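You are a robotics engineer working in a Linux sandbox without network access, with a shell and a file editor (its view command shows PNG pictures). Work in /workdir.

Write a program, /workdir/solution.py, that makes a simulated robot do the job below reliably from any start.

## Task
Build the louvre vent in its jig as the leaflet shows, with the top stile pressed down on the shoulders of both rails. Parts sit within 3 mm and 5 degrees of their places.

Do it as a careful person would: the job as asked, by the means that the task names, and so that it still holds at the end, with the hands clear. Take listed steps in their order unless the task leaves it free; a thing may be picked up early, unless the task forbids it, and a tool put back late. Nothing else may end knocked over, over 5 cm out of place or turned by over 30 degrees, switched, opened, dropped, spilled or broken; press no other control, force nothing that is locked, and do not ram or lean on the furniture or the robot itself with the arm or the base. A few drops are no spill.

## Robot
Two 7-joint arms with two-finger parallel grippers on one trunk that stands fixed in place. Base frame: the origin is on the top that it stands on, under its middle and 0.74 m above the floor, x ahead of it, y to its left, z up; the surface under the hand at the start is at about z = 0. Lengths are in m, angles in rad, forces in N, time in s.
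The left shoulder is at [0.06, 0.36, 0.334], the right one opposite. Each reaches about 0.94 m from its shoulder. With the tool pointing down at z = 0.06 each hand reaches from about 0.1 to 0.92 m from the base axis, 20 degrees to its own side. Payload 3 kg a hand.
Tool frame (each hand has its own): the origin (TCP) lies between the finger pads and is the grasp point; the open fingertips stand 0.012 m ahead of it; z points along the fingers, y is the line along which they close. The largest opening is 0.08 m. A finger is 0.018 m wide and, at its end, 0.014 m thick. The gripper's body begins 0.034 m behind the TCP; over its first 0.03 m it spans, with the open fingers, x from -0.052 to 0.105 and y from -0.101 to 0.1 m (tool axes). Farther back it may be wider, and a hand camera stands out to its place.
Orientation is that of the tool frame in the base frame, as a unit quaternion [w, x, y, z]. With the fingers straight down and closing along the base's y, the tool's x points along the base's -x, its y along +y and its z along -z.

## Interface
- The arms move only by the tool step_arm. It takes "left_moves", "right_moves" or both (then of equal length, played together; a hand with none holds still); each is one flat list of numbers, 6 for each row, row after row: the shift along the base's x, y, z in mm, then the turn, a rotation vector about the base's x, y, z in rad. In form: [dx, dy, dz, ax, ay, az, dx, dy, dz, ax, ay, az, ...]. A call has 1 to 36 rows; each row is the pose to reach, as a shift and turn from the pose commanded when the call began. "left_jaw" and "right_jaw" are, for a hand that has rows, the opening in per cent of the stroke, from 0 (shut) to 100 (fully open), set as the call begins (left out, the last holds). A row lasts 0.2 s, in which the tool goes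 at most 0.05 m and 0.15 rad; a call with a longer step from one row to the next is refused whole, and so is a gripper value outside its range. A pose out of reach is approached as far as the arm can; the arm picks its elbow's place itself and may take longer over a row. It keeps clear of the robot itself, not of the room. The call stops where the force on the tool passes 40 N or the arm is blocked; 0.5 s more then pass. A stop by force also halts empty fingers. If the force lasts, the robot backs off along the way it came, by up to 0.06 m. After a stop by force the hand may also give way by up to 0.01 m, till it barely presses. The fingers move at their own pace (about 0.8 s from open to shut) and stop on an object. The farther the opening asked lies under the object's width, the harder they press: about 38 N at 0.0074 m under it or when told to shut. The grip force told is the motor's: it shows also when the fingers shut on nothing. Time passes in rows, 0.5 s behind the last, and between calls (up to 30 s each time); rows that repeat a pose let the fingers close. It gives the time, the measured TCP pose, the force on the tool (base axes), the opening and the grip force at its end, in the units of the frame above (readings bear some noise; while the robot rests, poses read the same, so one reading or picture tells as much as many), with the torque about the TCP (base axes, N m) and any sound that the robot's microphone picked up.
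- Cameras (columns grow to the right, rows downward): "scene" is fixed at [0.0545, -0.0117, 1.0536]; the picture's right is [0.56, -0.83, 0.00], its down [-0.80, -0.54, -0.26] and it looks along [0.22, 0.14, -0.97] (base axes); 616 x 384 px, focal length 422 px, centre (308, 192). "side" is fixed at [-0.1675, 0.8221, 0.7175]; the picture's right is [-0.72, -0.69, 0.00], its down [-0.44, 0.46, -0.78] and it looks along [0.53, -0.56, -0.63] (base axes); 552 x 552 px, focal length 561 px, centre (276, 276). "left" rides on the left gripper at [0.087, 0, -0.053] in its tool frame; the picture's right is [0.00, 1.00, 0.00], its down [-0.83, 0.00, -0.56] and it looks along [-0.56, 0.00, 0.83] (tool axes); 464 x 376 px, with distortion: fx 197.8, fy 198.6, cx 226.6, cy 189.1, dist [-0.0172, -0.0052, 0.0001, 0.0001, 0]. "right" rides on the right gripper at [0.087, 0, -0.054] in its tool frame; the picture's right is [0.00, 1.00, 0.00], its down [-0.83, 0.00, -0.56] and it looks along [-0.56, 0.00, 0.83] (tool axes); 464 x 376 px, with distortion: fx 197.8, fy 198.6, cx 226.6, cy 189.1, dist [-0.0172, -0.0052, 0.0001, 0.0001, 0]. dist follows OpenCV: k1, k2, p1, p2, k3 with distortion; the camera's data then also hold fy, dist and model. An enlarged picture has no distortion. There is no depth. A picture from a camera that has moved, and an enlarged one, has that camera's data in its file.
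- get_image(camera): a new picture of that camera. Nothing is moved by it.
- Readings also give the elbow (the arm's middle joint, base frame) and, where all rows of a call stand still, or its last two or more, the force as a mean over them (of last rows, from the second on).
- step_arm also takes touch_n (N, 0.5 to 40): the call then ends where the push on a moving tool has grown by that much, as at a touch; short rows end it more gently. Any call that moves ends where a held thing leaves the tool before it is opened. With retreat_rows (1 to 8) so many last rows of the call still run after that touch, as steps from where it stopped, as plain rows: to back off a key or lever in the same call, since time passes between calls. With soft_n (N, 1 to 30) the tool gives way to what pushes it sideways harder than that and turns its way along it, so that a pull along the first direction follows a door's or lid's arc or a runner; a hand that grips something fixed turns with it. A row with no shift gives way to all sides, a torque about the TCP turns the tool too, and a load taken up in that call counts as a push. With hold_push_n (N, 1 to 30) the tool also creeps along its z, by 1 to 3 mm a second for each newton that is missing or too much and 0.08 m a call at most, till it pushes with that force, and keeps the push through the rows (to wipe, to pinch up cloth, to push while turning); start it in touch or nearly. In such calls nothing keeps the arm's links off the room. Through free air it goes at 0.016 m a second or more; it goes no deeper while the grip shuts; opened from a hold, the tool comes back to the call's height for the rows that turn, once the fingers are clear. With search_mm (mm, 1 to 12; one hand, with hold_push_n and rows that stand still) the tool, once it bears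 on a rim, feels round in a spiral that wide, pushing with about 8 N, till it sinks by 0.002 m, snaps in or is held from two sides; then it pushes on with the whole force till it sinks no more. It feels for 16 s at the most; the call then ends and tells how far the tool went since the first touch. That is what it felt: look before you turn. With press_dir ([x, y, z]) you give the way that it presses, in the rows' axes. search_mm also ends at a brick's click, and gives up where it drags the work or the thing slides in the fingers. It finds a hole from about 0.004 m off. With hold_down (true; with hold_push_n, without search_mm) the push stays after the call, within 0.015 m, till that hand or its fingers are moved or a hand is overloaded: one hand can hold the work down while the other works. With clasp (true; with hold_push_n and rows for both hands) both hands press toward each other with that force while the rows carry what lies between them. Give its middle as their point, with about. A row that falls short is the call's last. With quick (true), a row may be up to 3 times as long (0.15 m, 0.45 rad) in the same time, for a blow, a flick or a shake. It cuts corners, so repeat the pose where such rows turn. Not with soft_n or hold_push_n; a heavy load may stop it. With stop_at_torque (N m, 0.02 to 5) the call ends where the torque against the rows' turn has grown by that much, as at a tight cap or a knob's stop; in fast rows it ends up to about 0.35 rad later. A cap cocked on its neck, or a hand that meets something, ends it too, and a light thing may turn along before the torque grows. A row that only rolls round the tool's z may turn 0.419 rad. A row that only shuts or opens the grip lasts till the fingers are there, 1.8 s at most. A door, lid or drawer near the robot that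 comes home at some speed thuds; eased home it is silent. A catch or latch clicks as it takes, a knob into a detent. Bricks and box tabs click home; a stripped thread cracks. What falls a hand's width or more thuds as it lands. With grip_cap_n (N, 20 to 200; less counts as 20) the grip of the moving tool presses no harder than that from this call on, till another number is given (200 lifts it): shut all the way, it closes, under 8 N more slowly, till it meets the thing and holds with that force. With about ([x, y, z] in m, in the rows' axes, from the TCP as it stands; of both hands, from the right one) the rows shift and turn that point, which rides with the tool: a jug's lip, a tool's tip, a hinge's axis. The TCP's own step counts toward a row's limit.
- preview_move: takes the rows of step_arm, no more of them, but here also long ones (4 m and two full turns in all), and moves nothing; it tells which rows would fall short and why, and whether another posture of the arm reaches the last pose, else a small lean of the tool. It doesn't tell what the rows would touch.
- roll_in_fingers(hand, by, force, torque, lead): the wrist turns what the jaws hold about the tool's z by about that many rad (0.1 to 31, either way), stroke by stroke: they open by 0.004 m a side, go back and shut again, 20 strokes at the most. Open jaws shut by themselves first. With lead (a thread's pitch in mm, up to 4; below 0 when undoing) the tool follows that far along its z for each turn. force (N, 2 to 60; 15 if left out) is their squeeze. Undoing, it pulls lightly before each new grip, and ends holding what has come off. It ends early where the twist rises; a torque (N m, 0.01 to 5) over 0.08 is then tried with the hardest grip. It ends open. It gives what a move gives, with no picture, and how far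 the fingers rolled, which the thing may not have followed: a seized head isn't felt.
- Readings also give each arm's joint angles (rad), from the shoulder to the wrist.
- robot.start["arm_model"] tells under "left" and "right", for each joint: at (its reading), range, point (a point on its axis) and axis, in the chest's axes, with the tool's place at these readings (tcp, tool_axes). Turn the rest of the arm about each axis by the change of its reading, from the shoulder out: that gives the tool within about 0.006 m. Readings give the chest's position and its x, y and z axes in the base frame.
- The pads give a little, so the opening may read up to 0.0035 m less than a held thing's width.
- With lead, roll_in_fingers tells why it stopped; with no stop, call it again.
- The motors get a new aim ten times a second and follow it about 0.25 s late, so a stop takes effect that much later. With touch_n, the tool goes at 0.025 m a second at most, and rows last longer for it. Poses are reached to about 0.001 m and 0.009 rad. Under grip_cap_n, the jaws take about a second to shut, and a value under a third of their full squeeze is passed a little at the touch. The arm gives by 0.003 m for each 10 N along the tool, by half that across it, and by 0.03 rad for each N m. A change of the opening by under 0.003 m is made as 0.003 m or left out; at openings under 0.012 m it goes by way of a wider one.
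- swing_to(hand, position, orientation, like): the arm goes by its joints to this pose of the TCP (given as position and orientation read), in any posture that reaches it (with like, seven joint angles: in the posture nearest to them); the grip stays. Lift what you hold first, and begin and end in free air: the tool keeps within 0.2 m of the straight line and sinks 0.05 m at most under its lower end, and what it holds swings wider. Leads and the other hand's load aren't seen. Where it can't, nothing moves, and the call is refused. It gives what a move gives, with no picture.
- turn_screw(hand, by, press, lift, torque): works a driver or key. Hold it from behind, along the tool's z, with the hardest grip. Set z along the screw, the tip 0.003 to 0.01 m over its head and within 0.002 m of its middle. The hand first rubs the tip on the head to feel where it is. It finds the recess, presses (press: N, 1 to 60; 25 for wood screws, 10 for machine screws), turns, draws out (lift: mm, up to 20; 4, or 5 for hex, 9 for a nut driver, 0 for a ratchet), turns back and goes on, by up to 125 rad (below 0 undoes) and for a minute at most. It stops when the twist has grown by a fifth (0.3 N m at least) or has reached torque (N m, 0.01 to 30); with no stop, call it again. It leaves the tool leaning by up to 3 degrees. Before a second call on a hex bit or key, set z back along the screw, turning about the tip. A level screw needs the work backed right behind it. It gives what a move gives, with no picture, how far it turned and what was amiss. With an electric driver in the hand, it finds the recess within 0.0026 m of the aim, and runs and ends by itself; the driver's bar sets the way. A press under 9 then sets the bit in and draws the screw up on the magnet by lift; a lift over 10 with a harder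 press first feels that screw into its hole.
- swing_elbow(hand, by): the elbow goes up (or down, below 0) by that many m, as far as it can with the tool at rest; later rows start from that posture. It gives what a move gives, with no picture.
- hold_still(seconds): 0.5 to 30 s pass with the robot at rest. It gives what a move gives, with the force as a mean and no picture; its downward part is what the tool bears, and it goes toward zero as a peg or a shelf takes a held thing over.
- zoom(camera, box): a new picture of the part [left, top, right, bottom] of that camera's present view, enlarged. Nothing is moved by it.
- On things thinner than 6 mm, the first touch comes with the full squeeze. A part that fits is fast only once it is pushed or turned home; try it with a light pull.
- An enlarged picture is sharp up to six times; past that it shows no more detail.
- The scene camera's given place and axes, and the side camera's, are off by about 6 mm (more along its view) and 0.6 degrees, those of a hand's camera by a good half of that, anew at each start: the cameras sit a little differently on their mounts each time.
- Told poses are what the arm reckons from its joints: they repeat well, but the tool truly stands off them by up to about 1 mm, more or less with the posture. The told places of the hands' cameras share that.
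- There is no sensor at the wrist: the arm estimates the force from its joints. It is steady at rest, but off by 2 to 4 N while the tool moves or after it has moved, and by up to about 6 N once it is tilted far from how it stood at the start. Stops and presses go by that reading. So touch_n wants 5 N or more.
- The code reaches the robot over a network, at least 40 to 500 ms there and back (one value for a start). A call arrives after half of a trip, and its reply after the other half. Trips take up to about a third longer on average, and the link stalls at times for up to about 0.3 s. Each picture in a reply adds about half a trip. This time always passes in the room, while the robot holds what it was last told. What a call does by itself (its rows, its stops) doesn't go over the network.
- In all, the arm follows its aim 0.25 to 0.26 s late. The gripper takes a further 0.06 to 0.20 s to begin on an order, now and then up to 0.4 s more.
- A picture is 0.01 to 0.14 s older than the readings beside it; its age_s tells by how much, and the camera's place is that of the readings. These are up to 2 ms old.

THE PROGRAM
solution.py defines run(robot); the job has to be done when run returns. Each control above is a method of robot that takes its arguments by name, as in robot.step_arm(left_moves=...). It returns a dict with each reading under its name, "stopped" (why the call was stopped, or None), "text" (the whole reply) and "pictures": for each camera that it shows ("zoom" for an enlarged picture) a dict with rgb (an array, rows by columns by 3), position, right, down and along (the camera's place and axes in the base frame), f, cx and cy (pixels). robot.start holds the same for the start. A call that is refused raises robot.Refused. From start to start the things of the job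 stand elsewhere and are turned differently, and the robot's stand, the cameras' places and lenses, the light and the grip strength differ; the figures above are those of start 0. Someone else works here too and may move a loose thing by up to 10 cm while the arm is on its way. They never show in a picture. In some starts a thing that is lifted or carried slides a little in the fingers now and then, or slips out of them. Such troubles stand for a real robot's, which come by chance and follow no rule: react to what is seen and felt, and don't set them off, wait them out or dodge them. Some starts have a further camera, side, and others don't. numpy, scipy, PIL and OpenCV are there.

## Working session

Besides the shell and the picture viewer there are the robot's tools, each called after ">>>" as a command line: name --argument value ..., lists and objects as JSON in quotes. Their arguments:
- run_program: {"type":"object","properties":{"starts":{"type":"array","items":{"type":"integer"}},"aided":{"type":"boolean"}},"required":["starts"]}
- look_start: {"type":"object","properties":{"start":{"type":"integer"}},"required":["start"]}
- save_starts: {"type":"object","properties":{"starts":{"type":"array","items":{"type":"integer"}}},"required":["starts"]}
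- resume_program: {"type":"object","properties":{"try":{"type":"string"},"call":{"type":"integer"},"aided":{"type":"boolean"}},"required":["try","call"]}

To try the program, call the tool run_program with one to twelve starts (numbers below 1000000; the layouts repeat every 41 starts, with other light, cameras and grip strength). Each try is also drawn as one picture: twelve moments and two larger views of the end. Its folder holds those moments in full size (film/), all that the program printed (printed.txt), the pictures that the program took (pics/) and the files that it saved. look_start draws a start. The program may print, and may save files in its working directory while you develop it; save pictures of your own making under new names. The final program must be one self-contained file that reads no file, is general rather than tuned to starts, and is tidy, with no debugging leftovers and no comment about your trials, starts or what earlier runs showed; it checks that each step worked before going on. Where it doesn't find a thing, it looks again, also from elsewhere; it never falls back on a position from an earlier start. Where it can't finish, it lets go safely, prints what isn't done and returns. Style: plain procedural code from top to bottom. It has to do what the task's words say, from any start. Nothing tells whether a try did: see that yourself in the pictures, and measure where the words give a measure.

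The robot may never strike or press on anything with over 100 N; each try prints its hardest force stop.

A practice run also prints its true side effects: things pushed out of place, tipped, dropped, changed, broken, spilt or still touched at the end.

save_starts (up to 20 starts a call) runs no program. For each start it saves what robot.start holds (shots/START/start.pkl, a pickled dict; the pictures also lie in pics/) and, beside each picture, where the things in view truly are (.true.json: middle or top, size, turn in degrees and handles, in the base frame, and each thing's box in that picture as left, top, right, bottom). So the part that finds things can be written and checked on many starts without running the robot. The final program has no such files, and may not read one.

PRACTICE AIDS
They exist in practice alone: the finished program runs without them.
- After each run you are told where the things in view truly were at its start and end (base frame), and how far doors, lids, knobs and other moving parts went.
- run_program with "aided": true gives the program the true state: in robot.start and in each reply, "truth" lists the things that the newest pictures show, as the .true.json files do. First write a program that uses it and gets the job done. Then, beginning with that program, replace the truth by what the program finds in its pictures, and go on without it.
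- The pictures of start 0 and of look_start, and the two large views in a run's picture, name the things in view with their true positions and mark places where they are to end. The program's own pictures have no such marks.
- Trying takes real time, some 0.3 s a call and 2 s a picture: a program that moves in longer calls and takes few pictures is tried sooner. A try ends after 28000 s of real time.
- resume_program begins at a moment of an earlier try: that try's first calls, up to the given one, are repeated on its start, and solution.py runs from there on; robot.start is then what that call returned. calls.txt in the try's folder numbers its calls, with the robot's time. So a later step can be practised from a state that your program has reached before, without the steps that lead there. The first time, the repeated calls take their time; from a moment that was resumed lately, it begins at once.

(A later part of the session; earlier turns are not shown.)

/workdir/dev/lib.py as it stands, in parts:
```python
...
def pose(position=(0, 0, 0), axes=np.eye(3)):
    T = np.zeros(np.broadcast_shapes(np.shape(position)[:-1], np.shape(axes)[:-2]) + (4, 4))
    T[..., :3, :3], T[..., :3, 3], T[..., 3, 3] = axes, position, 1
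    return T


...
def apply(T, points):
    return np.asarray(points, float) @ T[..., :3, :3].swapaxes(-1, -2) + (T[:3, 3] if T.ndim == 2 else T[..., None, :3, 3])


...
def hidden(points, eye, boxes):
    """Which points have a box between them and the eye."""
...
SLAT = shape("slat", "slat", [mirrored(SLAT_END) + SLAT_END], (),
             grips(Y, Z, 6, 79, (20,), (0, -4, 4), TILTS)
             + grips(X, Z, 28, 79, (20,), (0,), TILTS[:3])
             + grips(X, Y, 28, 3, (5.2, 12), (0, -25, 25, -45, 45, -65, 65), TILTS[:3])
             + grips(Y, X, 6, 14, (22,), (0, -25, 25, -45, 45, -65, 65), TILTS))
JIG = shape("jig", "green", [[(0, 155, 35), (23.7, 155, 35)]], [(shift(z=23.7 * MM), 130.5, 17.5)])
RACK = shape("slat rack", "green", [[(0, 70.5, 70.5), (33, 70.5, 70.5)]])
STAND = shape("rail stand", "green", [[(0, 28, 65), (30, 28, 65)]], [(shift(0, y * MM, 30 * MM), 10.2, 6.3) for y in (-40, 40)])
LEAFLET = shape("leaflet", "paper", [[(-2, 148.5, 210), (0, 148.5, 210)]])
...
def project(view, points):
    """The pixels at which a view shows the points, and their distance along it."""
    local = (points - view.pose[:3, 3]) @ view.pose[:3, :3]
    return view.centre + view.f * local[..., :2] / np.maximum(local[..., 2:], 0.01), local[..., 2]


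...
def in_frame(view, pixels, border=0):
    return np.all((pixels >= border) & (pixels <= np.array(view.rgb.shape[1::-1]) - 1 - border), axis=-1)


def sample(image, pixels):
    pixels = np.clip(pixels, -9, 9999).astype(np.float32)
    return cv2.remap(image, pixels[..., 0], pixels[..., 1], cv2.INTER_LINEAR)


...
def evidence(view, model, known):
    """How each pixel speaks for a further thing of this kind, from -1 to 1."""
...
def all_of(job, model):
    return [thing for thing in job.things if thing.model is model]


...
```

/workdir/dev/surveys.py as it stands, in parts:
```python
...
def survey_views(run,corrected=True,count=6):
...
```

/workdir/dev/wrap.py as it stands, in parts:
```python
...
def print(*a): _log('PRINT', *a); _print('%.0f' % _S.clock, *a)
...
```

```bash
cd /workdir; cat src/i_job.py; cat dev/wrap.py; cat dev/lg.sh
```

```text
# ---------------------------------------------------------------- handling parts

def let_go(job, arm, spare, back):
    arm.load = None
    set_jaws(job, arm, arm.width + spare)
    feel(job, arm, arm.aim @ shift(z=-back), 12)


def close_on(job, arm, part, number):
    """Takes hold of the part, which lies before the open fingers, with its grip of this number."""
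    grip, width = part.model.grips[number], part.model.widths[number]
    goal, start = part.pose @ grip, arm.aim
    feel(job, arm, goal @ shift(z=0.015 - BACK_OFF))
    if feel(job, arm, goal) < 0.004:
        opening = arm.opening
        go(job, arm, arm.aim, rest=4, opening=0)
        if -0.005 < arm.opening - width < 0.003:
            arm.load, arm.grip, arm.width = part, grip @ inv(goal) @ arm.told, width
            return
        set_jaws(job, arm, opening)
    feel(job, arm, start, 15)
    if arm.other.load is not part:
        forget(job, part)
    raise Setback(f"the {arm.name} hand did not get hold of the {part.model.name}")


def look_again(job, arm, part):
    """Checks from the hand's place that a loose part still lies where it was."""
    view = look(job, arm, apply(part.pose, 1.3 * part.model.edges[:, 0]))
    standing = abs(part.pose[2, part.model.half.argmax()]) > 0.95
    result = fit_standing(job, part, [view]) if standing else fit(part.model, part.pose, [view], doubt((4, 4, 1), (0.5, 0.5, 2)), others(job, part))
    if result.count > 20 and result.outline < 0.55:
        forget(job, part)
        raise Setback(f"the {part.model.name} is not where it was")
    change, part.pose = difference(part.pose, result.pose), result.pose
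    if length(change[:3]) > 0.005 or length(change[3:]) > 5 * DEG:
        part.studied = False
        raise Setback(f"the {part.model.name} has shifted")


def pick(job, part, plan):
    arm = plan.arm
    park(job, arm.other)
    set_jaws(job, arm, plan.picks.openings[plan.given])
    travel(job, arm, plan.picks.joints[plan.given])
    look_again(job, arm, part)
    close_on(job, arm, part, plan.given)
    if feel(job, arm, raised(arm.aim, LIFT), 25) > 0.02:
        let_go(job, arm, 0.01, 0.05)
        forget(job, part)
        raise Setback(f"the {part.model.name} did not come up")
    measure_load(job, arm)


def hand_over(job, part, plan):
    giver, taker = plan.arm, plan.arm.other
    park(job, taker)
    travel(job, giver, plan.meeting.giver)
    opening = part.model.widths[plan.taken] + 0.024
    set_jaws(job, taker, opening)
    travel(job, taker, plan.meeting.taker)
    as_planned = measure_load(job, giver)
    hand = gripper_boxes(part.pose @ part.model.grips[plan.taken] @ shift(z=np.linspace(-BACK_OFF, 0, 5)), opening)
    if not as_planned or clearance(hand, gripper_boxes(giver.told, giver.opening + 0.012)).min() < 0.004:
        raise Setback(f"the {part.model.name} has slid in the {giver.name} hand")
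    close_on(job, taker, part, plan.taken)
    let_go(job, giver, 0.012, BACK_OFF)
    park(job, giver)


def drag(job, part, plan):
    """Draws a lying part along the table with shut fingertips."""
    arm = plan.arm
    park(job, arm.other)
    set_jaws(job, arm, 0)
    travel(job, arm, plan.joints)
    look_again(job, arm, part)
    spot = part.pose @ plan.spot
    feel(job, arm, spot @ shift(z=-0.03))
    feel(job, arm, spot @ shift(z=0.006), 6, 0.003)
    if length((arm.told - spot)[:3, 3]) < 0.0055:
        go(job, arm, plan.slide @ arm.aim, step=0.006, hold_push_n=7, press_dir=[0, 0, -1])
        part.pose = plan.slide @ part.pose
    feel(job, arm, arm.told @ shift(z=-BACK_OFF), 20)
    forget(job, part)


def fetch(job, step):
    """Picks up a part for this step, or else draws one to where it can be picked up."""
    parts = loose(job, step.model)
    for part in parts:
        if not part.studied:
            study(job, part)
        plan = plan_transfer(job, part, step)
        if plan:
            return pick(job, part, plan)
    for part in parts:
        plan = plan_drag(job, part, step)
        if plan:
            return drag(job, part, plan)
    raise Setback(f"no {step.model.name} can be picked up")


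def height_over(part, seat):
    return part.pose[2, 3] - seat[2, 3]


def wiggle(job, arm):
    """Presses the held part down lightly and works it to and fro, so that it slides off the chamfer that it has caught on."""
    twist = min(2.5 * DEG, 1.5 * MM / arm.load.model.half[0])
    strokes = np.diag([2 * MM, 1.5 * MM, twist])[:, None] * np.array([0, 1, 1, 0, -1, -1])[:, None]
    x, y, yaw = strokes.reshape(-1, 3).T
    go(job, arm, np.r_[arm.aim @ inv(arm.grip) @ flat(x, y, 0, yaw) @ arm.grip, [arm.aim]], rest=1, hold_push_n=12, press_dir=[0, 0, -1])


def put(job, part, step, plan):
    """Lowers the held part into its seat, pushes it home and lets go."""
    arm, model, seat = plan.arm, part.model, plan.puts.seats[plan.given]
    hover = raised(seat, step.depth + HOVER)
    mouth = apply(pose(seat[:3, 3] - (reach_down(model, seat) - step.depth) * Z), np.c_[CORNERS * 0.035, np.zeros(4)])
    park(job, arm.other)
    travel(job, arm, plan.puts.joints[plan.given])
    for _ in range(2):
        for _ in range(3):
            if not measure_load(job, arm, np.r_[mouth, mouth * [1, 1, 0]]):
                raise Setback(f"the {model.name} has slid in the {arm.name} hand")
            error = difference(part.pose, hover)
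            if length(error[:3]) < 0.002 and length(error[3:]) < 1 * DEG:
                break
            feel(job, arm, hover @ arm.grip)
        goal = seat @ arm.grip
        feel(job, arm, raised(goal, step.depth + 0.003), 15)
        feel(job, arm, raised(goal, -0.009), 18, 0.002)
        for _ in range(2):
            if 0.002 < height_over(part, seat) < step.depth + 0.002:
                wiggle(job, arm)
                feel(job, arm, raised(goal, -0.009), 18, 0.002)
        if height_over(part, seat) < step.depth - 0.008:
            break
        feel(job, arm, hover @ arm.grip, 25)
    else:
        raise Setback(f"{step.name} did not go in")
    let_go(job, arm, 0.007, 0.05)
    check_seated(job, part, raised(seat, max(height_over(part, seat), 0)))
    if step.name == "the top stile":
        press(job, part, seat)


def check_seated(job, part, place):
    """Measures a part that has been let go or pressed in its seat."""
    part.pose = place
    views = work_views(job, np.r_[corners(part), corners(part) * [1, 1, 0]], part)
    result = fit(STILE, place, views, doubt((1, 1, 2), 0.7), others(job, part)) if part.model is STILE else fit_standing(job, part, views)
    part.pose, part.studied = result.pose, True
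    if result.outline < 0.5:
        forget(job, part)
        raise Setback(f"the {part.model.name} is not in its seat")


def press(job, part, seat):
    """Presses a part that stands in its seat home with shut fingertips: a stile at both its ends."""
    for x in (-0.112, 0.112) if part.model is STILE else (0,):
        spot = apply(part.pose, (x, 0, 0)) + reach_down(part.model, seat) * Z
        arm, joints = plan_press(job, part, spot)
        park(job, arm.other)
        set_jaws(job, arm, 0)
        travel(job, arm, joints)
        above = arm.aim
        feel(job, arm, raised(above, -0.03))
        feel(job, arm, raised(above, -0.05 - height_over(part, seat)), 15 if part.model is SLAT else 32, 0.002)
        feel(job, arm, above, 20)
    check_seated(job, part, raised(part.pose, -height_over(part, seat) / 2))


def set_down(job, arm):
    """Lays the held part on a free piece of the table: flat where the grip allows it, else as it hangs."""
    part, model, count = arm.load, arm.load.model, 150
    spots = flat(*job.random.uniform(*work_area(job), (count, 3)).T, job.random.uniform(-np.pi, np.pi, count))
    for axes in (turn(X, job.random.integers(4, size=count) * np.pi / 2) @ model.rest, pose(axes=part.pose[:3, :3])):
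        seats = raised(spots @ axes, reach_down(model, spots @ axes))
        seats = seats[clearance(carried(seats, model.boxes), obstacles_for(job, arm, part)[1:]) >= FAR]
        puts = plan_puts(job, arm, part, seats, 0.05, arm.grip[None], np.array([arm.width]), 65 * DEG)
        if np.isfinite(puts.costs[0]):
            park(job, arm.other)
            travel(job, arm, puts.joints[0])
            feel(job, arm, raised(puts.seats[0], 0.03) @ arm.grip, 6)
            break
    feel(job, arm, raised(arm.aim, -arm.aim[2, 3]), 6)
    let_go(job, arm, 0.012, 0.05)
    forget(job, part)


# ---------------------------------------------------------------- the job

def open_steps(job):
    """The steps that are not done, each with its empty seats."""
    steps = steps_of(job)
    for step in steps:
        step.seats = np.array([seat for seat in step.seats if not occupant(job, step.model, seat)])
    return [step for step in steps if len(step.seats)]


def work_on(job, step):
    """Does the next thing that this step needs."""
    for arm in job.arms:
        if arm.load:
            plan = arm.load.model is step.model and arm.load.setbacks < 5 and plan_transfer(job, arm.load, step)
            if not plan:
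                return set_down(job, arm)
            return hand_over(job, arm.load, plan) if plan.meeting else put(job, arm.load, step, plan)
    for seat in step.seats:
        part = occupant(job, step.model, seat, step.depth - 0.005)
        if part:
            return press(job, part, seat)
    return fetch(job, step)


def build(job):
    """Works through the steps till all are done, a part cannot be found, or a step has been tried in vain for too long."""
    fewest_empty, tries = np.inf, 0
    while tries < 30:
        tries += 1
        job.chance += tries > 4
        try:
            if not any(arm.load for arm in job.arms):
                take_stock(job)
            if not job.calibrated:
                return
            for part in built_in(job):
                if not part.studied:
                    check_seated(job, part, part.pose)
            steps = open_steps(job)
            if not steps or not loose(job, steps[0].model):
                return
            empty = sum(len(step.seats) for step in steps)
            if empty < fewest_empty:
                fewest_empty, tries, job.chance = empty, 0, 0
            work_on(job, steps[0])
        except (Setback, job.robot.Refused) as trouble:
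            print(trouble)
            job.chance += 1
            for arm in job.arms:
                if arm.load:
                    arm.load.setbacks += 1


def finish(job):
    """Lays down what the hands still hold, takes them clear and tells what is not done."""
    for arm in job.arms * 3:
        try:
            if arm.load:
                set_down(job, arm)
            park(job, arm)
        except (Setback, job.robot.Refused) as trouble:
            print(trouble)
    undone = [step.name for step in open_steps(job)] if job.calibrated else ["everything, as the jig was not found"]
    print("Not done: " + ", ".join(undone) if undone else "The vent is built.")


def run(robot):
    np.seterr(all="ignore")
    arms = [read_arm(robot.start, name) for name in ("left", "right")]
    arms[0].other, arms[1].other = arms[1], arms[0]
    job = Record(robot=robot, arms=arms, things=[], jig=None, calibrated=False, last_seen=None, searches=0, chance=0, random=np.random.default_rng(0))
    note(job, robot.start)
    for arm in arms:
        arm.aim = arm.told
        go(job, arm, raised(arm.aim, 0.4 - arm.aim[2, 3]), step=0.04)
    try:
        build(job)
    finally:
        finish(job)


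# ======== development wrapper
import time as _t, pickle as _p, functools as _f
np.set_printoptions(precision=1, suppress=True, linewidth=220)
_S = Record(job=None, n=0, depth=0, clock=0.0, truth=[], calls=0)
_SW = []; _RF = []; _LOG = open('log.txt', 'w'); _print = print
def _log(*a): _print('%6.1f' % _S.clock, '  ' * _S.depth + ' '.join(str(x) for x in a), flush=True, file=_LOG)
def print(*a): _log('PRINT', *a); _print('%.0f' % _S.clock, *a)
def _mm(v): return np.round(np.asarray(v) * 1000, 1)
_note = note
def note(job, reply):
    _S.job, _S.clock = job, reply['clock']
    if reply.get('stopped') and 'as much as was asked' not in reply['stopped']: _log('STOP', reply['stopped'], 'gaps', reply['left_finger_gap'], reply['right_finger_gap'])
    _note(job, reply)
def _true(model, T):
    key = {'stile': 'stile', 'rail': 'vent rail', 'slat': 'louvre slat'}.get(model.name)
    c = [np.array(t['centre']) for t in _S.truth if key and key in t['name']]
    return '' if not c else 'true-err %s' % _mm(T[:3, 3] - min(c, key=lambda p: length(p - T[:3, 3])))
def _draw(view, model, T, covers):
    im = np.clip(view.rgb * 150, 0, 255).astype(np.uint8)[..., ::-1].copy()
    pts = visible_samples(model, T, view, covers)[0]
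    for p in project(view, apply(T, pts))[0]: cv2.circle(im, tuple(np.round(p * 4).astype(int).tolist()), 3, (0, 255, 255), -1, cv2.LINE_AA, 2)
    return im
def _save(tag, views, model, T, covers):
    _S.n += 1
    if views: cv2.imwrite('f%03d_%s.jpg' % (_S.n, tag), np.hstack([_draw(v, model, T, covers) for v in views[:3]]))
    return 'f%03d' % _S.n
_fit = fit
def fit(model, T, views, spread, covers):
    r = _fit(model, T, views, spread, covers)
    import sys
    fr = sys._getframe(1); names = []
    while fr and len(names) < 4: names.append(fr.f_code.co_name); fr = fr.f_back
    if not set(names) & {'measure', 'find', 'find_in_rack'}:
        who = [n for n in names if n not in ('fit_standing', '<listcomp>', '<genexpr>')][0]
        d = difference(T, r.pose)
        tag = _save(who + '_' + model.name, views, model, r.pose, covers) if who != 'work_views' or length(d[:3]) > 0.002 else ''
        if tag and r.outline < 0.7: _p.dump((model.name, T, [dict(v.__dict__, arm=v.arm.name, rgb=v.rgb.astype(np.float16)) for v in views], spread, covers), open(tag + '.pkl', 'wb'))
        if tag: _log('fit', who, model.name, tag, 'out %.2f sides %.2f n %d merit %.0f' % (r.outline, r.sides, r.count, r.merit), 'd', _mm(d[:3]), d[3:] / DEG, _true(model, r.pose) if who != 'work_views' else '')
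    return r
_measure = measure
def measure(model, T, views, covers, rough=1.0):
    r = _measure(model, T, views, covers, rough)
    if rough == 1.0: _log('measure', model.name, _save('study', views, model, r.pose, covers), 'out %.2f sides %.2f merit %.0f' % (r.outline, r.sides, r.merit), _mm(r.pose[:3, 3]), 'up', r.pose[2, :3], _true(model, r.pose))
    return r
_feel = feel
def feel(job, arm, goal, force=8.0, step=0.005):
    r = _feel(job, arm, goal, force, step)
    if job.stopped or r > 0.002: _log('feel', arm.name, 'F', force, 'short', _mm(r), 'at', _mm(arm.told[:3, 3]), 'force', arm.force, 'load', _mm(arm.load.pose[:3, 3]) if arm.load else '')
    return r
def _traced(name, show):
    fn = globals()[name]
    def inner(*a, **k):
        _log(name, show(*a)); _S.depth += 1
        try: return fn(*a, **k)
        finally: _S.depth -= 1
    globals()[name] = inner
def _g(T): return '%s z%s y%s' % (_mm(T[:3, 3]), T[:3, 2], T[:3, 1])
_traced('survey', lambda job, s: s)
_traced('study', lambda job, part: part.model.name)
_traced('pick', lambda job, part, plan: '%s %s at %s grip %s cost %.1f' % (plan.arm.name, part.model.name, _mm(part.pose[:3, 3]), _g(part.model.grips[plan.given]), plan.cost))
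_traced('hand_over', lambda job, part, plan: '%s %s grip %s cost %.1f' % (plan.arm.name, part.model.name, _g(part.model.grips[plan.taken]), plan.cost))
_traced('put', lambda job, part, step, plan: '%s %s cost %.1f' % (plan.arm.name, step.name, plan.cost))
_traced('drag', lambda job, part, plan: '%s %s %s cost %.1f' % (plan.arm.name, part.model.name, _mm(plan.slide[:3, 3]), plan.cost))
_traced('press', lambda job, part, seat: '%s proud %s' % (part.model.name, _mm(part.pose[2, 3] - seat[2, 3])))
_traced('wiggle', lambda job, arm: arm.name)
_traced('set_down', lambda job, arm: arm.name)
_close_on = close_on
def close_on(job, arm, part, number):
    _close_on(job, arm, part, number); _log('closed', arm.name, 'gap', _mm(arm.opening), 'of', _mm(arm.width))
_calibrate = calibrate
def calibrate(job, views):
    _calibrate(job, views); _log('calibrated jig', _mm(job.jig.pose[:3, 3]), [_mm(difference(np.eye(4), a.correction)) for a in job.arms], 'parked', [_mm(difference(a.correction, a.parked_correction)) for a in job.arms])
_find_missing = find_missing
def find_missing(job, views):
    before = list(job.things); t = _t.process_time()
    _p.dump(([dict(v.__dict__, arm=v.arm.name) for v in views], [(t_.model.name, t_.pose) for t_ in job.things]), open('views%04d.pkl' % _S.clock, 'wb')) if job.calibrated and len(job.things) > 1 else None
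    _find_missing(job, views)
    _log('found (%.0f s)' % (_t.process_time() - t), '; '.join('%s %s' % (x.model.name, _mm(x.pose[:3, 3]).round()) for x in job.things if x not in before and job.calibrated), 'missing', [m.name for m in missing(job)])
_run = run
def run(robot):
    class R:
        start, Refused = robot.start, robot.Refused
        def __getattr__(self, n):
            def call(**k):
                _S.calls += 1
                job = _S.job
                if n == 'swing_to':
                    arm = [a for a in job.arms if a.name == k['hand']][0]; q0, t0 = arm.joints.copy(), _S.clock
                try: r = getattr(robot, n)(**k)
                except robot.Refused as e:
                    if n == 'swing_to':
                        _RF.append(dict(arm=arm.name, q0=q0, like=np.array(k['like']), other=arm.other.joints, t=t0, opening=arm.opening, oopening=arm.other.opening, text=str(e)))
                        _p.dump(_RF, open('refused.pkl', 'wb'))
                    raise
                if n == 'swing_to':
                    q1, like = np.array(r[arm.name + '_joint angles']), np.array(k['like'])
                    way = tool_at(arm, np.linspace(q0, like, 30))[:, :3, 3]
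                    _SW.append(dict(arm=arm.name, q0=q0, like=like, q1=q1, t0=t0, t1=r['clock'], text=r['text'][:300], stopped=r.get('stopped'), path=length(np.diff(way, axis=0)).sum(), load=arm.load.model.name if arm.load else None,
                                    grip=arm.grip, opening=arm.opening, other=arm.other.joints, things=[(x.model.name, x.pose) for x in job.things] if r.get('stopped') else None))
                    _p.dump(_SW, open('swings.pkl', 'wb'))
                    if np.abs(q1 - like).max() > 0.05: _log('SWING', arm.name, 'off', np.round(q1 - like, 2).tolist())
                t = r.get('truth')
                if t: _S.truth = t['things'] if isinstance(t, dict) else t
                return r
            return call
    t0 = _t.time(); _run(R())
    print('cpu %.0f s' % _t.process_time(), 'real %.0f s' % (_t.time() - t0), 'calls', _S.calls)
#!/bin/sh
# usage: lg.sh run from to
awk -v a=$2 -v b=$3 '$1>=a && $1<=b' /workdir/runs/$1/log.txt | sed 's/  */ /g; s/\[ /[/g; s/ \]/]/g; s/ fit / /; s/true-err/te/; s/merit /m/' | grep -v "work_views\|check_seated jig\|calibrate jig" | cut -c1-${4:-150}
```

```bash
cd /workdir; dev/lg.sh 025_start67 170 270 200; echo; cat runs/025_start67/printed.txt; ls runs/025_start67 | grep -v '^f[0-9]'
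```

```text
 190.1 SWING right off [0.09, -0.0, -0.08, 0.0, 0.01, -0.0, -0.01]
 194.5 measure stile f011 out 0.99 sides 0.99 m314 [365.6 -24.4 12.3] up [0. 0. 1.] te [-0.4 -0.4 0.3]
 194.5 pick right stile at [365.6 -24.4 12.3] grip [0. 0. 14.] z[0. 0. -1.] y[0. 1. 0.] cost 1.8
 201.8 look_again stile f012 out 0.97 sides 0.97 n 96 m125 d [-0.2 -0.2 0.1] [-0.1 0. 0.2] te [-0.6 -0.6 0.4]
 208.9 closed right gap 33.6 of 34.0
 212.2 measure_load stile f013 out 0.98 sides 0.98 n 131 m217 d [-0.1 0. -0.7] [0.2 0. -0.1] te [0.1 -0.7 -0.1]
 212.2 put right the bottom stile cost 0.7
 215.6 measure_load stile f014 out 0.98 sides 0.98 n 170 m238 d [-0.2 0.2 0.1] [-0.1 0. -0.2] te [-0.3 0. -0.2]
 220.0 measure_load stile f015 out 0.98 sides 0.98 n 132 m213 d [-0.2 -0.2 0.3] [-0.1 -0. -0.1] te [-0.7 -0.9 -0.1]
 224.8 feel right F 18 short 13.4 at [285.3 -0.3 42.8] force [1.2 0.2 1.3] load [285. -0.4 28.4]
 224.8 wiggle right
 231.2 STOP stopped in row 6 (right hand): the force on the tool passed its limit at 72 N (the readings are from after the stop); the commanded pose is now the measured one gaps 0.08 0.034
 231.2 feel right F 18 short 6.9 at [284.9 0.9 36.3] force [-1. -2.1 7.7] load [284.7 0.8 21.9]
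 235.6 check_seated stile f016 out 0.97 sides 0.97 n 150 m244 d [0. 0. -0.3] [-0.1 0.1 -0.] te [-0.2 0.2 -0.3]
 235.6 pick left slat at [316.5 -247.5 86.3] grip [0. 0. 71.] z[0. 0. -1.] y[1. 0. 0.] cost 1.3
 252.0 look_again slat f017 out 0.95 sides 0.95 n 150 m117 d [1.6 1.1 -2.1] [-0.9 -0.2 -0.6] te [0.1 -0.4 -0.9]
 260.1 closed left gap 28.0 of 28.0
 263.4 measure_load slat f018 out 0.96 sides 0.96 n 187 m152 d [0.1 -0.4 -0.2] [0.8 -0. -0.] te [0.5 -0.5 -1.2]
 263.4 put left slat 1 cost 1.0
 268.3 measure_load slat f019 out 0.96 sides 0.96 n 158 m118 d [0.8 -0.6 0.4] [-0.4 0.3 -0.] te [-0.4 -0.5 -0.6]

418 the slat slipped out of the left hand
650 the rail slipped out of the left hand
830 The vent is built.
830 cpu 198 s real 1591 s calls 403
calls.txt
film
film.png
log.txt
pics
printed.txt
solution.py
swings.pkl
views0439.pkl
views0667.pkl
```

```bash
cd /workdir; dev/lg.sh 025_start59 200 700 170; echo; cat runs/025_start59/printed.txt
```

```text
 212.1 found (23 s) slat rack [360. -300. -1.]; slat [402. -249. 84.]; slat [318. -246. 84.]; slat [318. -300. 84.]; slat [402. -298. 84.]; slat [318. -352. 85.]; slat [4
 212.1 calibrated jig [284.9 0.4 0.] [array([3.1, -0.4, 1.1, -0. , -0.7, 1.2]), array([-1. , -4.4, -5.6, -0.8, 1.6, 0.3])] parked [array([-0.1, -0.1, -0.2, 0.6, -0.4, -1.
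 212.1 survey True
 250.1 SWING left off [0.06, 0.02, -0.04, 0.0, -0.01, -0.0, 0.04]
 259.6 SWING right off [0.08, 0.0, -0.07, -0.0, -0.01, 0.0, 0.01]
 263.4 SWING right off [0.06, -0.01, -0.07, -0.0, 0.01, 0.0, -0.01]
 272.4 found (5 s) missing ['leaflet']
 272.4 survey True
 272.4 PRINT it found no way there; nothing moved
 272.4 survey True
 272.4 SWING right off [-0.05, -0.0, 0.05, -0.0, 0.0, 0.0, -0.0]
 311.3 SWING right off [-0.66, 0.0, 0.66, -0.0, 0.01, 0.0, -0.0]
 326.9 found (4 s) missing ['leaflet']
 326.9 survey True
 338.3 SWING right off [-0.07, 0.07, -0.0, 0.01, 0.04, -0.04, -0.07]
 359.4 SWING right off [-0.2, 0.21, 0.01, 0.01, 0.16, -0.05, -0.2]
 362.1 SWING right off [0.12, 0.03, -0.11, -0.0, -0.02, -0.0, 0.02]
 366.5 SWING right off [-0.06, 0.0, 0.06, -0.0, -0.01, -0.0, 0.0]
 375.2 found (5 s) missing ['leaflet']
 375.2 study stile
 375.2 SWING right off [0.06, -0.0, -0.06, -0.0, -0.0, 0.0, 0.01]
 386.7 measure stile f011 out 0.98 sides 0.98 m319 [373.8 -35.5 12.1] up [-0. 0. 1.] te [-0.2 0.5 0.1]
 386.7 pick right stile at [373.8 -35.5 12.1] grip [0. 0. 14.] z[0. 0. -1.] y[0. 1. 0.] cost 1.4
 396.8 look_again stile f012 out 0.96 sides 0.96 n 100 m131 d [-0. 0.3 0.6] [-0.2 0. 0.] te [-0.2 0.9 0.7]
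 401.8 feel right F 8.0 short 10.6 at [374.8 -34.8 37.3] force [1.1 -1.5 -1.9] load 
 405.2 PRINT the right hand did not get hold of the stile
 417.8 SWING right off [0.06, 0.01, -0.06, 0.0, -0.0, -0.01, -0.0]
 422.3 found (6 s) stile [413. 4. 12.] missing ['leaflet']
 422.3 survey True
 451.2 SWING left off [-0.28, 0.28, 0.0, 0.03, 0.2, -0.11, -0.28]
 468.2 found (3 s) missing ['leaflet']
 480.6 found (2 s) missing ['leaflet']
 480.6 survey True
 501.1 SWING left off [0.05, 0.01, -0.04, 0.0, -0.01, 0.0, 0.02]
 525.8 found (3 s) missing ['leaflet']
 540.6 SWING right off [0.1, -0.17, -0.09, 0.17, -0.04, -0.14, -0.31]
 543.0 STOP stopped (right hand): the arm was blocked; the commanded pose is now the measured one gaps 0.0799 0.0519
 543.0 PRINT the right arm was stopped on its way: stopped (right hand): the arm was blocked; the commanded pose is now the measured one
 544.9 feel right F 15 short 3.7 at [578.9 -76.5 217.4] force [0.2 -0.1 0.6] load 
 559.0 SWING left off [0.18, -0.07, 0.01, -0.06, -0.21, -0.0, -0.19]
 561.3 STOP stopped (left hand): the force on the tool passed its limit at 50 N (the readings are from after the stop); the commanded pose is now the measured one gaps 0.
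 561.3 PRINT the left arm was stopped on its way: stopped (left hand): the force on the tool passed its limit at 50 N (the readings are from after the stop); the commande
 574.2 found (3 s) missing ['leaflet']
 574.2 survey True
 587.7 SWING left off [-0.25, 0.22, 0.03, 0.02, 0.18, -0.09, -0.22]
 593.5 SWING right off [-0.21, 0.21, 0.02, 0.01, 0.16, -0.06, -0.2]
 596.5 SWING right off [0.09, 0.03, -0.07, -0.0, -0.04, 0.0, 0.02]
 609.9 found (5 s) missing ['leaflet']
 609.9 study stile
 609.9 SWING right off [-0.09, -0.0, 0.09, -0.0, 0.0, 0.0, 0.0]
 623.4 measure stile f013 out 0.96 sides 0.96 m303 [413.6 4.7 12.2] up [-0. 0. 1.] te [-0.4 0.7 0.2]
 623.4 pick right stile at [413.6 4.7 12.2] grip [0. 0. 14.] z[0. 0. -1.] y[0. 1. 0.] cost 2.5
 637.6 look_again stile f014 out 0.97 sides 0.97 n 100 m133 d [0.4 0. 0.4] [-0.1 0. 0.] te [-0. 0.8 0.6]
 645.1 closed right gap 33.7 of 34.0
 648.5 measure_load stile f015 out 0.98 sides 0.98 n 160 m208 d [0. 0.4 -0.4] [-0.1 -0. 0.2] te [0.4 0.6 -0.]
 648.5 put right the bottom stile cost 1.2
 653.7 measure_load stile f016 out 0.98 sides 0.98 n 154 m217 d [0.4 -0.7 -0.1] [0.1 0. 0.3] te [0.2 0.2 -0.8]
 658.2 measure_load stile f017 out 0.98 sides 0.98 n 125 m193 d [0. 0.3 0.6] [-0. -0. 0.2] te [0.1 0.3 0.5]
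 664.0 feel right F 18 short 9.3 at [284.5 -0.2 38.2] force [-1.1 0.2 -0.8] load [284.5 0.1 24.3]
 668.8 check_seated stile f018 out 0.97 sides 0.97 n 142 m214 d [-0.2 -0.4 -0.2] [-0.2 -0. 0.1] te [-0.3 -0.1 0.1]
 668.8 pick left slat at [317.7 -246.2 84.2] grip [0. 0. 71.] z[0. 0. -1.] y[1. 0. 0.] cost 1.3
 686.4 look_again slat f019 out 0.97 sides 0.97 n 152 m120 d [0.5 -0.9 -0.4] [-0. 0.2 -0.2] te [0.1 -1.1 -1.2]
 693.9 closed left gap 28.0 of 28.0
 697.4 measure_load slat f020 out 0.97 sides 0.97 n 192 m160 d [-0.3 -0.3 -0.8] [-0. -0. 0.] te [0.3 -1.4 -1.9]
 697.4 put left slat 1 cost 1.0

272 it found no way there; nothing moved
405 the right hand did not get hold of the stile
543 the right arm was stopped on its way: stopped (right hand): the arm was blocked; the commanded pose is now the measured one
561 the left arm was stopped on its way: stopped (left hand): the force on the tool passed its limit at 50 N (the readings are from after the stop); the commanded pose is now the measured one
744 the slat slipped out of the left hand
1285 the stile slipped out of the right hand
1443 The vent is built.
1443 cpu 316 s real 2324 s calls 651
```

```bash
cd /workdir; ls runs/025_start59 runs/025_start59/pics | head -80; dev/lg.sh 025_start59 0 213 400; grep -n "" runs/025_start67/calls.txt | sed -n 60,100p | cut -c1-300
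```

```text
runs/025_start59:
calls.txt
f001_calibrate_jig.jpg
f002_calibrate_jig.jpg
f003_calibrate_jig.jpg
f004_calibrate_jig.jpg
f005_calibrate_jig.jpg
f006_calibrate_jig.jpg
f007_calibrate_jig.jpg
f008_calibrate_jig.jpg
f009_calibrate_jig.jpg
f010_calibrate_jig.jpg
f011_study.jpg
f012_look_again_stile.jpg
f013_study.jpg
f014_look_again_stile.jpg
f015_measure_load_stile.jpg
f016_measure_load_stile.jpg
f017_measure_load_stile.jpg
f018_check_seated_stile.jpg
f019_look_again_slat.jpg
f020_measure_load_slat.jpg
f021_measure_load_slat.jpg
f022_measure_load_slat.jpg
f023_check_seated_slat.jpg
f024_look_again_slat.jpg
f025_measure_load_slat.jpg
f026_study.jpg
f027_look_again_slat.jpg
f028_measure_load_slat.jpg
f029_measure_load_slat.jpg
f030_measure_load_slat.jpg
f031_measure_load_slat.jpg
f032_check_seated_slat.jpg
f033_look_again_slat.jpg
f034_measure_load_slat.jpg
f035_measure_load_slat.jpg
f036_measure_load_slat.jpg
f037_check_seated_slat.jpg
f038_look_again_slat.jpg
f039_measure_load_slat.jpg
f040_measure_load_slat.jpg
f041_measure_load_slat.jpg
f042_check_seated_slat.jpg
f043_look_again_slat.jpg
f044_measure_load_slat.jpg
f045_measure_load_slat.jpg
f046_measure_load_slat.jpg
f047_check_seated_slat.jpg
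f048_look_again_slat.jpg
f049_measure_load_slat.jpg
f050_measure_load_slat.jpg
f051_measure_load_slat.jpg
f052_check_seated_slat.jpg
f053_study.jpg
f054_look_again_rail.jpg
f055_measure_load_rail.jpg
f056_measure_load_rail.jpg
f057_measure_load_rail.jpg
f058_measure_load_rail.jpg
f059_check_seated_rail.jpg
f060_study.jpg
f061_look_again_rail.jpg
f062_measure_load_rail.jpg
f063_measure_load_rail.jpg
f064_measure_load_rail.jpg
f065_measure_load_rail.jpg
f066_check_seated_rail.jpg
f067_study.jpg
f068_look_again_stile.jpg
f069_measure_load_stile.jpg
f070_study.jpg
f071_look_again_stile.jpg
f072_measure_load_stile.jpg
f073_measure_load_stile.jpg
f074_measure_load_stile.jpg
f075_measure_load_stile.jpg
f076_check_seated_stile.jpg
f077_check_seated_stile.jpg
film
 2.9 survey False
 6.1 SWING right off [-0.06, 0.06, 0.0, 0.01, 0.03, -0.03, -0.06]
 34.1 found (39 s) missing ['slat rack', 'slat', 'leaflet']
 34.1 survey True
 68.4 SWING left off [-0.2, 0.13, 0.06, 0.01, 0.14, -0.03, -0.14]
 86.1 SWING right off [-0.27, 0.23, 0.02, 0.02, 0.18, -0.1, -0.23]
 99.9 found (7 s) missing ['leaflet']
 99.9 survey True
 133.1 SWING left off [-0.07, 0.07, -0.0, 0.01, 0.04, -0.04, -0.07]
 146.1 found (5 s) missing ['leaflet']
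 162.7 SWING left off [0.05, -0.0, -0.05, 0.0, 0.01, -0.01, -0.0]
 188.3 SWING right off [0.08, 0.0, -0.08, -0.0, -0.0, 0.0, 0.0]
 197.8 SWING right off [0.17, -0.0, -0.17, 0.0, -0.0, -0.0, -0.0]
 212.1 found (23 s) slat rack [360. -300. -1.]; slat [402. -249. 84.]; slat [318. -246. 84.]; slat [318. -300. 84.]; slat [402. -298. 84.]; slat [318. -352. 85.]; slat [404. -350. 84.]; rail stand [359. 291. -0.]; stile [374. -36. 12.]; stile [495. -15. 12.]; rail [488. 275. 16.]; rail [206. 234. 16.] missing ['leaflet']
 212.1 calibrated jig [284.9 0.4 0.] [array([3.1, -0.4, 1.1, -0. , -0.7, 1.2]), array([-1. , -4.4, -5.6, -0.8, 1.6, 0.3])] parked [array([-0.1, -0.1, -0.2, 0.6, -0.4, -1.9]), array([-0. , -0.1, -0.1, 0.5, -0.7, -1.1])]
 212.1 survey True
60:60 137.1 s swing_to
61:61 137.3 s zoom
62:62 141.6 s swing_to
63:63 141.8 s zoom
64:64 146.2 s swing_to
65:65 148.8 s swing_to
66:66 149.0 s zoom
67:67 155.2 s swing_to
68:68 157.6 s swing_to
69:69 160.0 s swing_to
70:70 160.2 s zoom
71:71 160.7 s zoom
72:72 190.1 s swing_to
73:73 192.0 s swing_to
74:74 192.2 s zoom
75:75 194.5 s swing_to
76:76 194.7 s zoom
77:77 200.2 s step_arm
78:78 201.8 s swing_to
79:79 202.1 s zoom
80:80 203.7 s step_arm
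81:81 206.8 s step_arm
82:82 208.9 s step_arm
83:83 212.2 s step_arm
84:84 212.4 s zoom
85:85 212.7 s zoom
86:86 215.6 s swing_to
87:87 215.8 s zoom
88:88 216.1 s zoom
89:89 220.0 s step_arm
90:90 220.2 s zoom
91:91 220.5 s zoom
92:92 222.3 s step_arm
93:93 224.8 s step_arm
94:94 229.5 s step_arm
95:95 231.2 s step_arm
96:96 232.7 s step_arm
97:97 235.6 s step_arm
98:98 235.8 s zoom
99:99 236.0 s zoom
100:100 241.3 s swing_to
```

View /workdir/runs/025_start59/film.png

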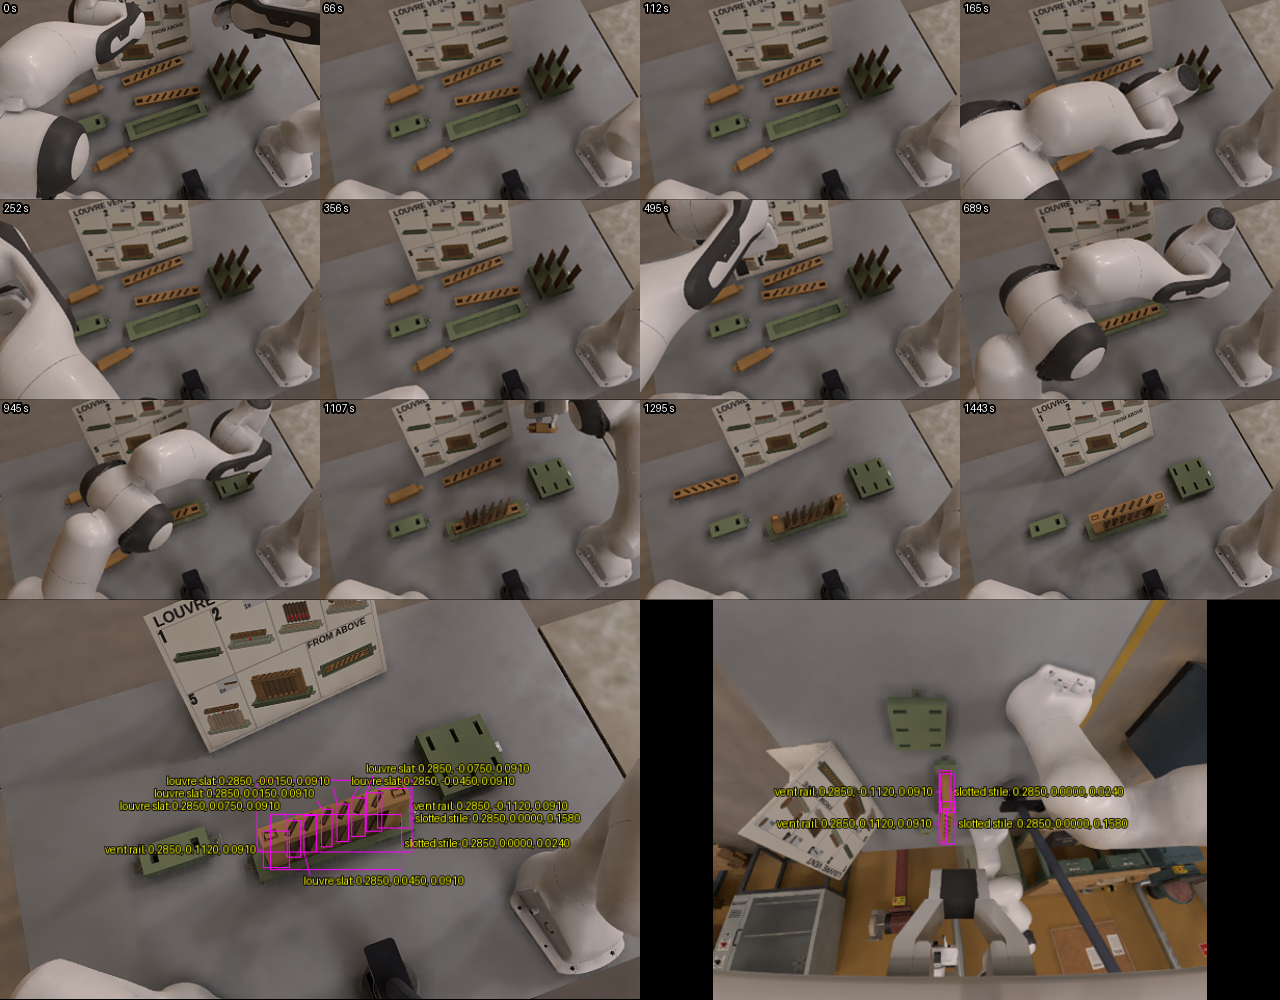

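```bash
cd /workdir; ls runs/025_start59 | grep -v "^f[0-9]"; cat dev/t_leaf.py; cat dev/surveys.py; ls dev
```

```text
calls.txt
film
film.png
log.txt
pics
printed.txt
refused.pkl
solution.py
swings.pkl
views0272.pkl
views0326.pkl
views0375.pkl
views0422.pkl
views0468.pkl
views0480.pkl
views0525.pkl
views0574.pkl
views0609.pkl
views0754.pkl
views0793.pkl
views1309.pkl
import sys,time
from surveys import *
np.seterr(all='ignore'); np.set_printoptions(precision=0,suppress=True,linewidth=200)
for run in sys.argv[1:] or RUNS:
  for corrected in (False,True):
    job,views=survey_views(run,corrected); true=all_of(job,LEAFLET)[0].pose
    known=[t for t in job.things if t.model in (JIG,RACK,STAND,SLAT)]
    C=search(LEAFLET,views,known); R=[measure(LEAFLET,T,views,boxes_of(known),1.5) for T in C]; rt=measure(LEAFLET,true,views,boxes_of(known),1.5)
    print(run,len(views),'true: %.2f/%.0f'%(rt.outline,rt.merit),(rt.pose-true)[:3,3]*1000,'|',' '.join('%s>%s %.2f/%.0f;'%((c-true)[:2,3]*1000,(r.pose-true)[:2,3]*1000,r.outline,r.merit) for c,r in zip(C,R)),flush=True)
  if sys.argv[1:]: draw(views,[(LEAFLET,true,(0,255,0)),(LEAFLET,max(R,key=lambda r:r.merit).pose,(0,0,255))],f'/workdir/view/leaf_{run}.png')
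from world import *
import json,glob,re,os
from PIL import Image
def survey_views(run,corrected=True,count=6):
    d=f'/workdir/runs/{run}/'; s=int(run.split('start')[1])%41
    job=world(s); log=open(d+'log.txt').read()
    t_end=float([l for l in log.splitlines() if 'found' in l][0].split()[0])
    m=re.search(r'calibrated jig \[[^]]*\] \[array\(\[([^]]*)\]\), array\(\[([^]]*)\]\)\]',log)
    corr=[moved(np.eye(4),np.array(eval(g))/1000) if corrected else np.eye(4) for g in m.groups()]
    times={int(l.split()[0]):float(l.split()[1]) for l in open(d+'calls.txt') if l[0].isdigit()}
    S=pickle.load(open(d+'swings.pkl','rb')); views=[]; white={}
    for f in sorted(glob.glob(d+'pics/*_zoom.json'),key=lambda f:int(os.path.basename(f).split('_')[0])):
        n=int(os.path.basename(f).split('_')[0])
        if len(views)>=count: break
        p=json.load(open(f))
        if p['f']>210*np.array(Image.open(f[:-4]+'png')).shape[1]/464: break
        told=pose(p['position'],Rotation.from_matrix(np.array([p['right'],p['down'],p['along']]).T).as_matrix())
        last=min((x for x in S if x['t1']<=t_end+1),key=lambda x:length(difference(tool_at(job.arms[x['arm']=='right'],x['q1'])@MOUNT,told))); k=last['arm']=='right'; arm=job.arms[k]
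        arm.joints,arm.other.joints=last['q1'],last['other']
        covers=[gripper_boxes(tool_at(arm,arm.joints),0.08)[:5],link_boxes(arm,arm.joints)[:4],arm.base,CAMERA_POST,gripper_boxes(tool_at(arm.other,arm.other.joints),0.08),link_boxes(arm.other,arm.other.joints),arm.other.base]
        v=Record(arm=arm,told=told,pose=told@corr[k],f=p['f'],centre=np.array([p['cx'],p['cy']])-0.5,rgb=cv2.GaussianBlur(np.array(Image.open(f[:-4]+'png').convert('RGB')).astype(np.float32),(0,0),0.6),covers=np.concatenate(covers))
        if k not in white: white[k]=table_colour(v)
        v.rgb/=white[k]; views.append(v)
    return job,views
def draw(views,items,name,cols=3):
    ims=[]
    for v in views:
        im=np.clip(v.rgb*130,0,255).astype(np.uint8)[...,::-1].copy()
        for model,T,col in items:
            for e in model.edges[~model.hollow]:
                p,dd=project(v,apply(T,e[:2]))
                if dd.min()>0.02: cv2.line(im,*[tuple(np.clip(np.round(x),-9999,9999).astype(int).tolist()) for x in p],col,1,cv2.LINE_AA)
        ims.append(cv2.resize(im,(464,376)))
    while len(ims)%cols: ims.append(ims[0]*0)
    cv2.imwrite(name,np.vstack([np.hstack(ims[i:i+cols]) for i in range(0,len(ims),cols)]))
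RUNS=sorted(os.path.basename(os.path.dirname(f)) for f in glob.glob('/workdir/runs/*/swings.pkl'))
__pycache__
cal.pkl
col.py
ed.py
find_out.txt
grid.py
leaf_out.txt
lg.sh
lib.py
measure.py
measure2.py
mont.py
p1_geom.py
p2_arm.py
p3_fit.py
plan_a.txt
plan_b.txt
plan_c.txt
plan_d.txt
probe_self.py
summ.py
surveys.py
t_body.py
t_cal.py
t_cal2.py
t_dbg.py
t_find.py
t_ik.py
t_leaf.py
t_leaf2.py
t_leaf3.py
t_like.py
t_park.py
t_park2.py
t_plan.py
t_post.py
t_put.py
t_put2.py
t_r27.py
t_route.py
t_route2.py
t_sheet.py
t_swings.py
t_views.py
topdown.py
truth.py
world.py
wrap.py
x1.py
x2.py
x3.py
x4.py
x5.py
x6.py
x_common.py
x_models.py
```

```bash
cd /workdir/dev; export OMP_NUM_THREADS=1; python3 t_leaf.py 025_start59; cat > t_leaf4.py <<'E'
import sys
from surveys import *
run=sys.argv[1]
job,views=survey_views(run,True)
known=[t for t in job.things if t.model in (JIG,RACK,STAND,SLAT)]
ims=[cv2.resize(np.clip(128+250*evidence(v,LEAFLET,known),0,255).astype(np.uint8),(464,376)) for v in views]
cv2.imwrite('/workdir/view/leaf_ev.png',np.vstack([np.hstack(ims[i:i+3]) for i in (0,3)]))
true=all_of(job,LEAFLET)[0].pose
spots=apply(true,np.random.default_rng(0).uniform(-0.9,0.9,(400,3))*LEAFLET.half)
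for v in views:
    p,d=project(v,spots); ok=in_frame(v,p,3)&~hidden(spots,v.pose[:3,3],v.covers)
    blank = cv2.morphologyEx(cv2.GaussianBlur(v.rgb, (0, 0), 1), cv2.MORPH_CLOSE, np.ones((15, 15)))
    print(ok.sum(), np.median(sample(blank,p[None,ok])[0],0) if ok.any() else '')
E
python3 t_leaf4.py 025_start59
```

```text
025_start59 6 true: 0.84/97 [ 2. -1. -3.] | [222.  75.]>[164.  95.] 0.33/10; [110.  11.]>[113.   6.] 0.37/6; [127. -17.]>[122.   3.] 0.40/9; [132. -62.]>[ 140. -121.] 0.42/13;
025_start59 6 true: 0.86/104 [-0.  2. -2.] | [113.  13.]>[114.  -2.] 0.34/9; [203.  87.]>[206.  85.] 0.31/8; [123. -18.]>[120.   5.] 0.37/12; [209.  61.]>[158.  85.] 0.30/12;
346 [1.35957   1.3162773 1.2354373]
56 [1.2523289 1.1838863 1.1066263]
169 [1.3551356 1.2953186 1.2211511]
366 [1.2288153 1.169972  1.0875515]
51 [1.1504583 1.0921696 1.0118322]
198 [1.3254927 1.264987  1.1722926]
```

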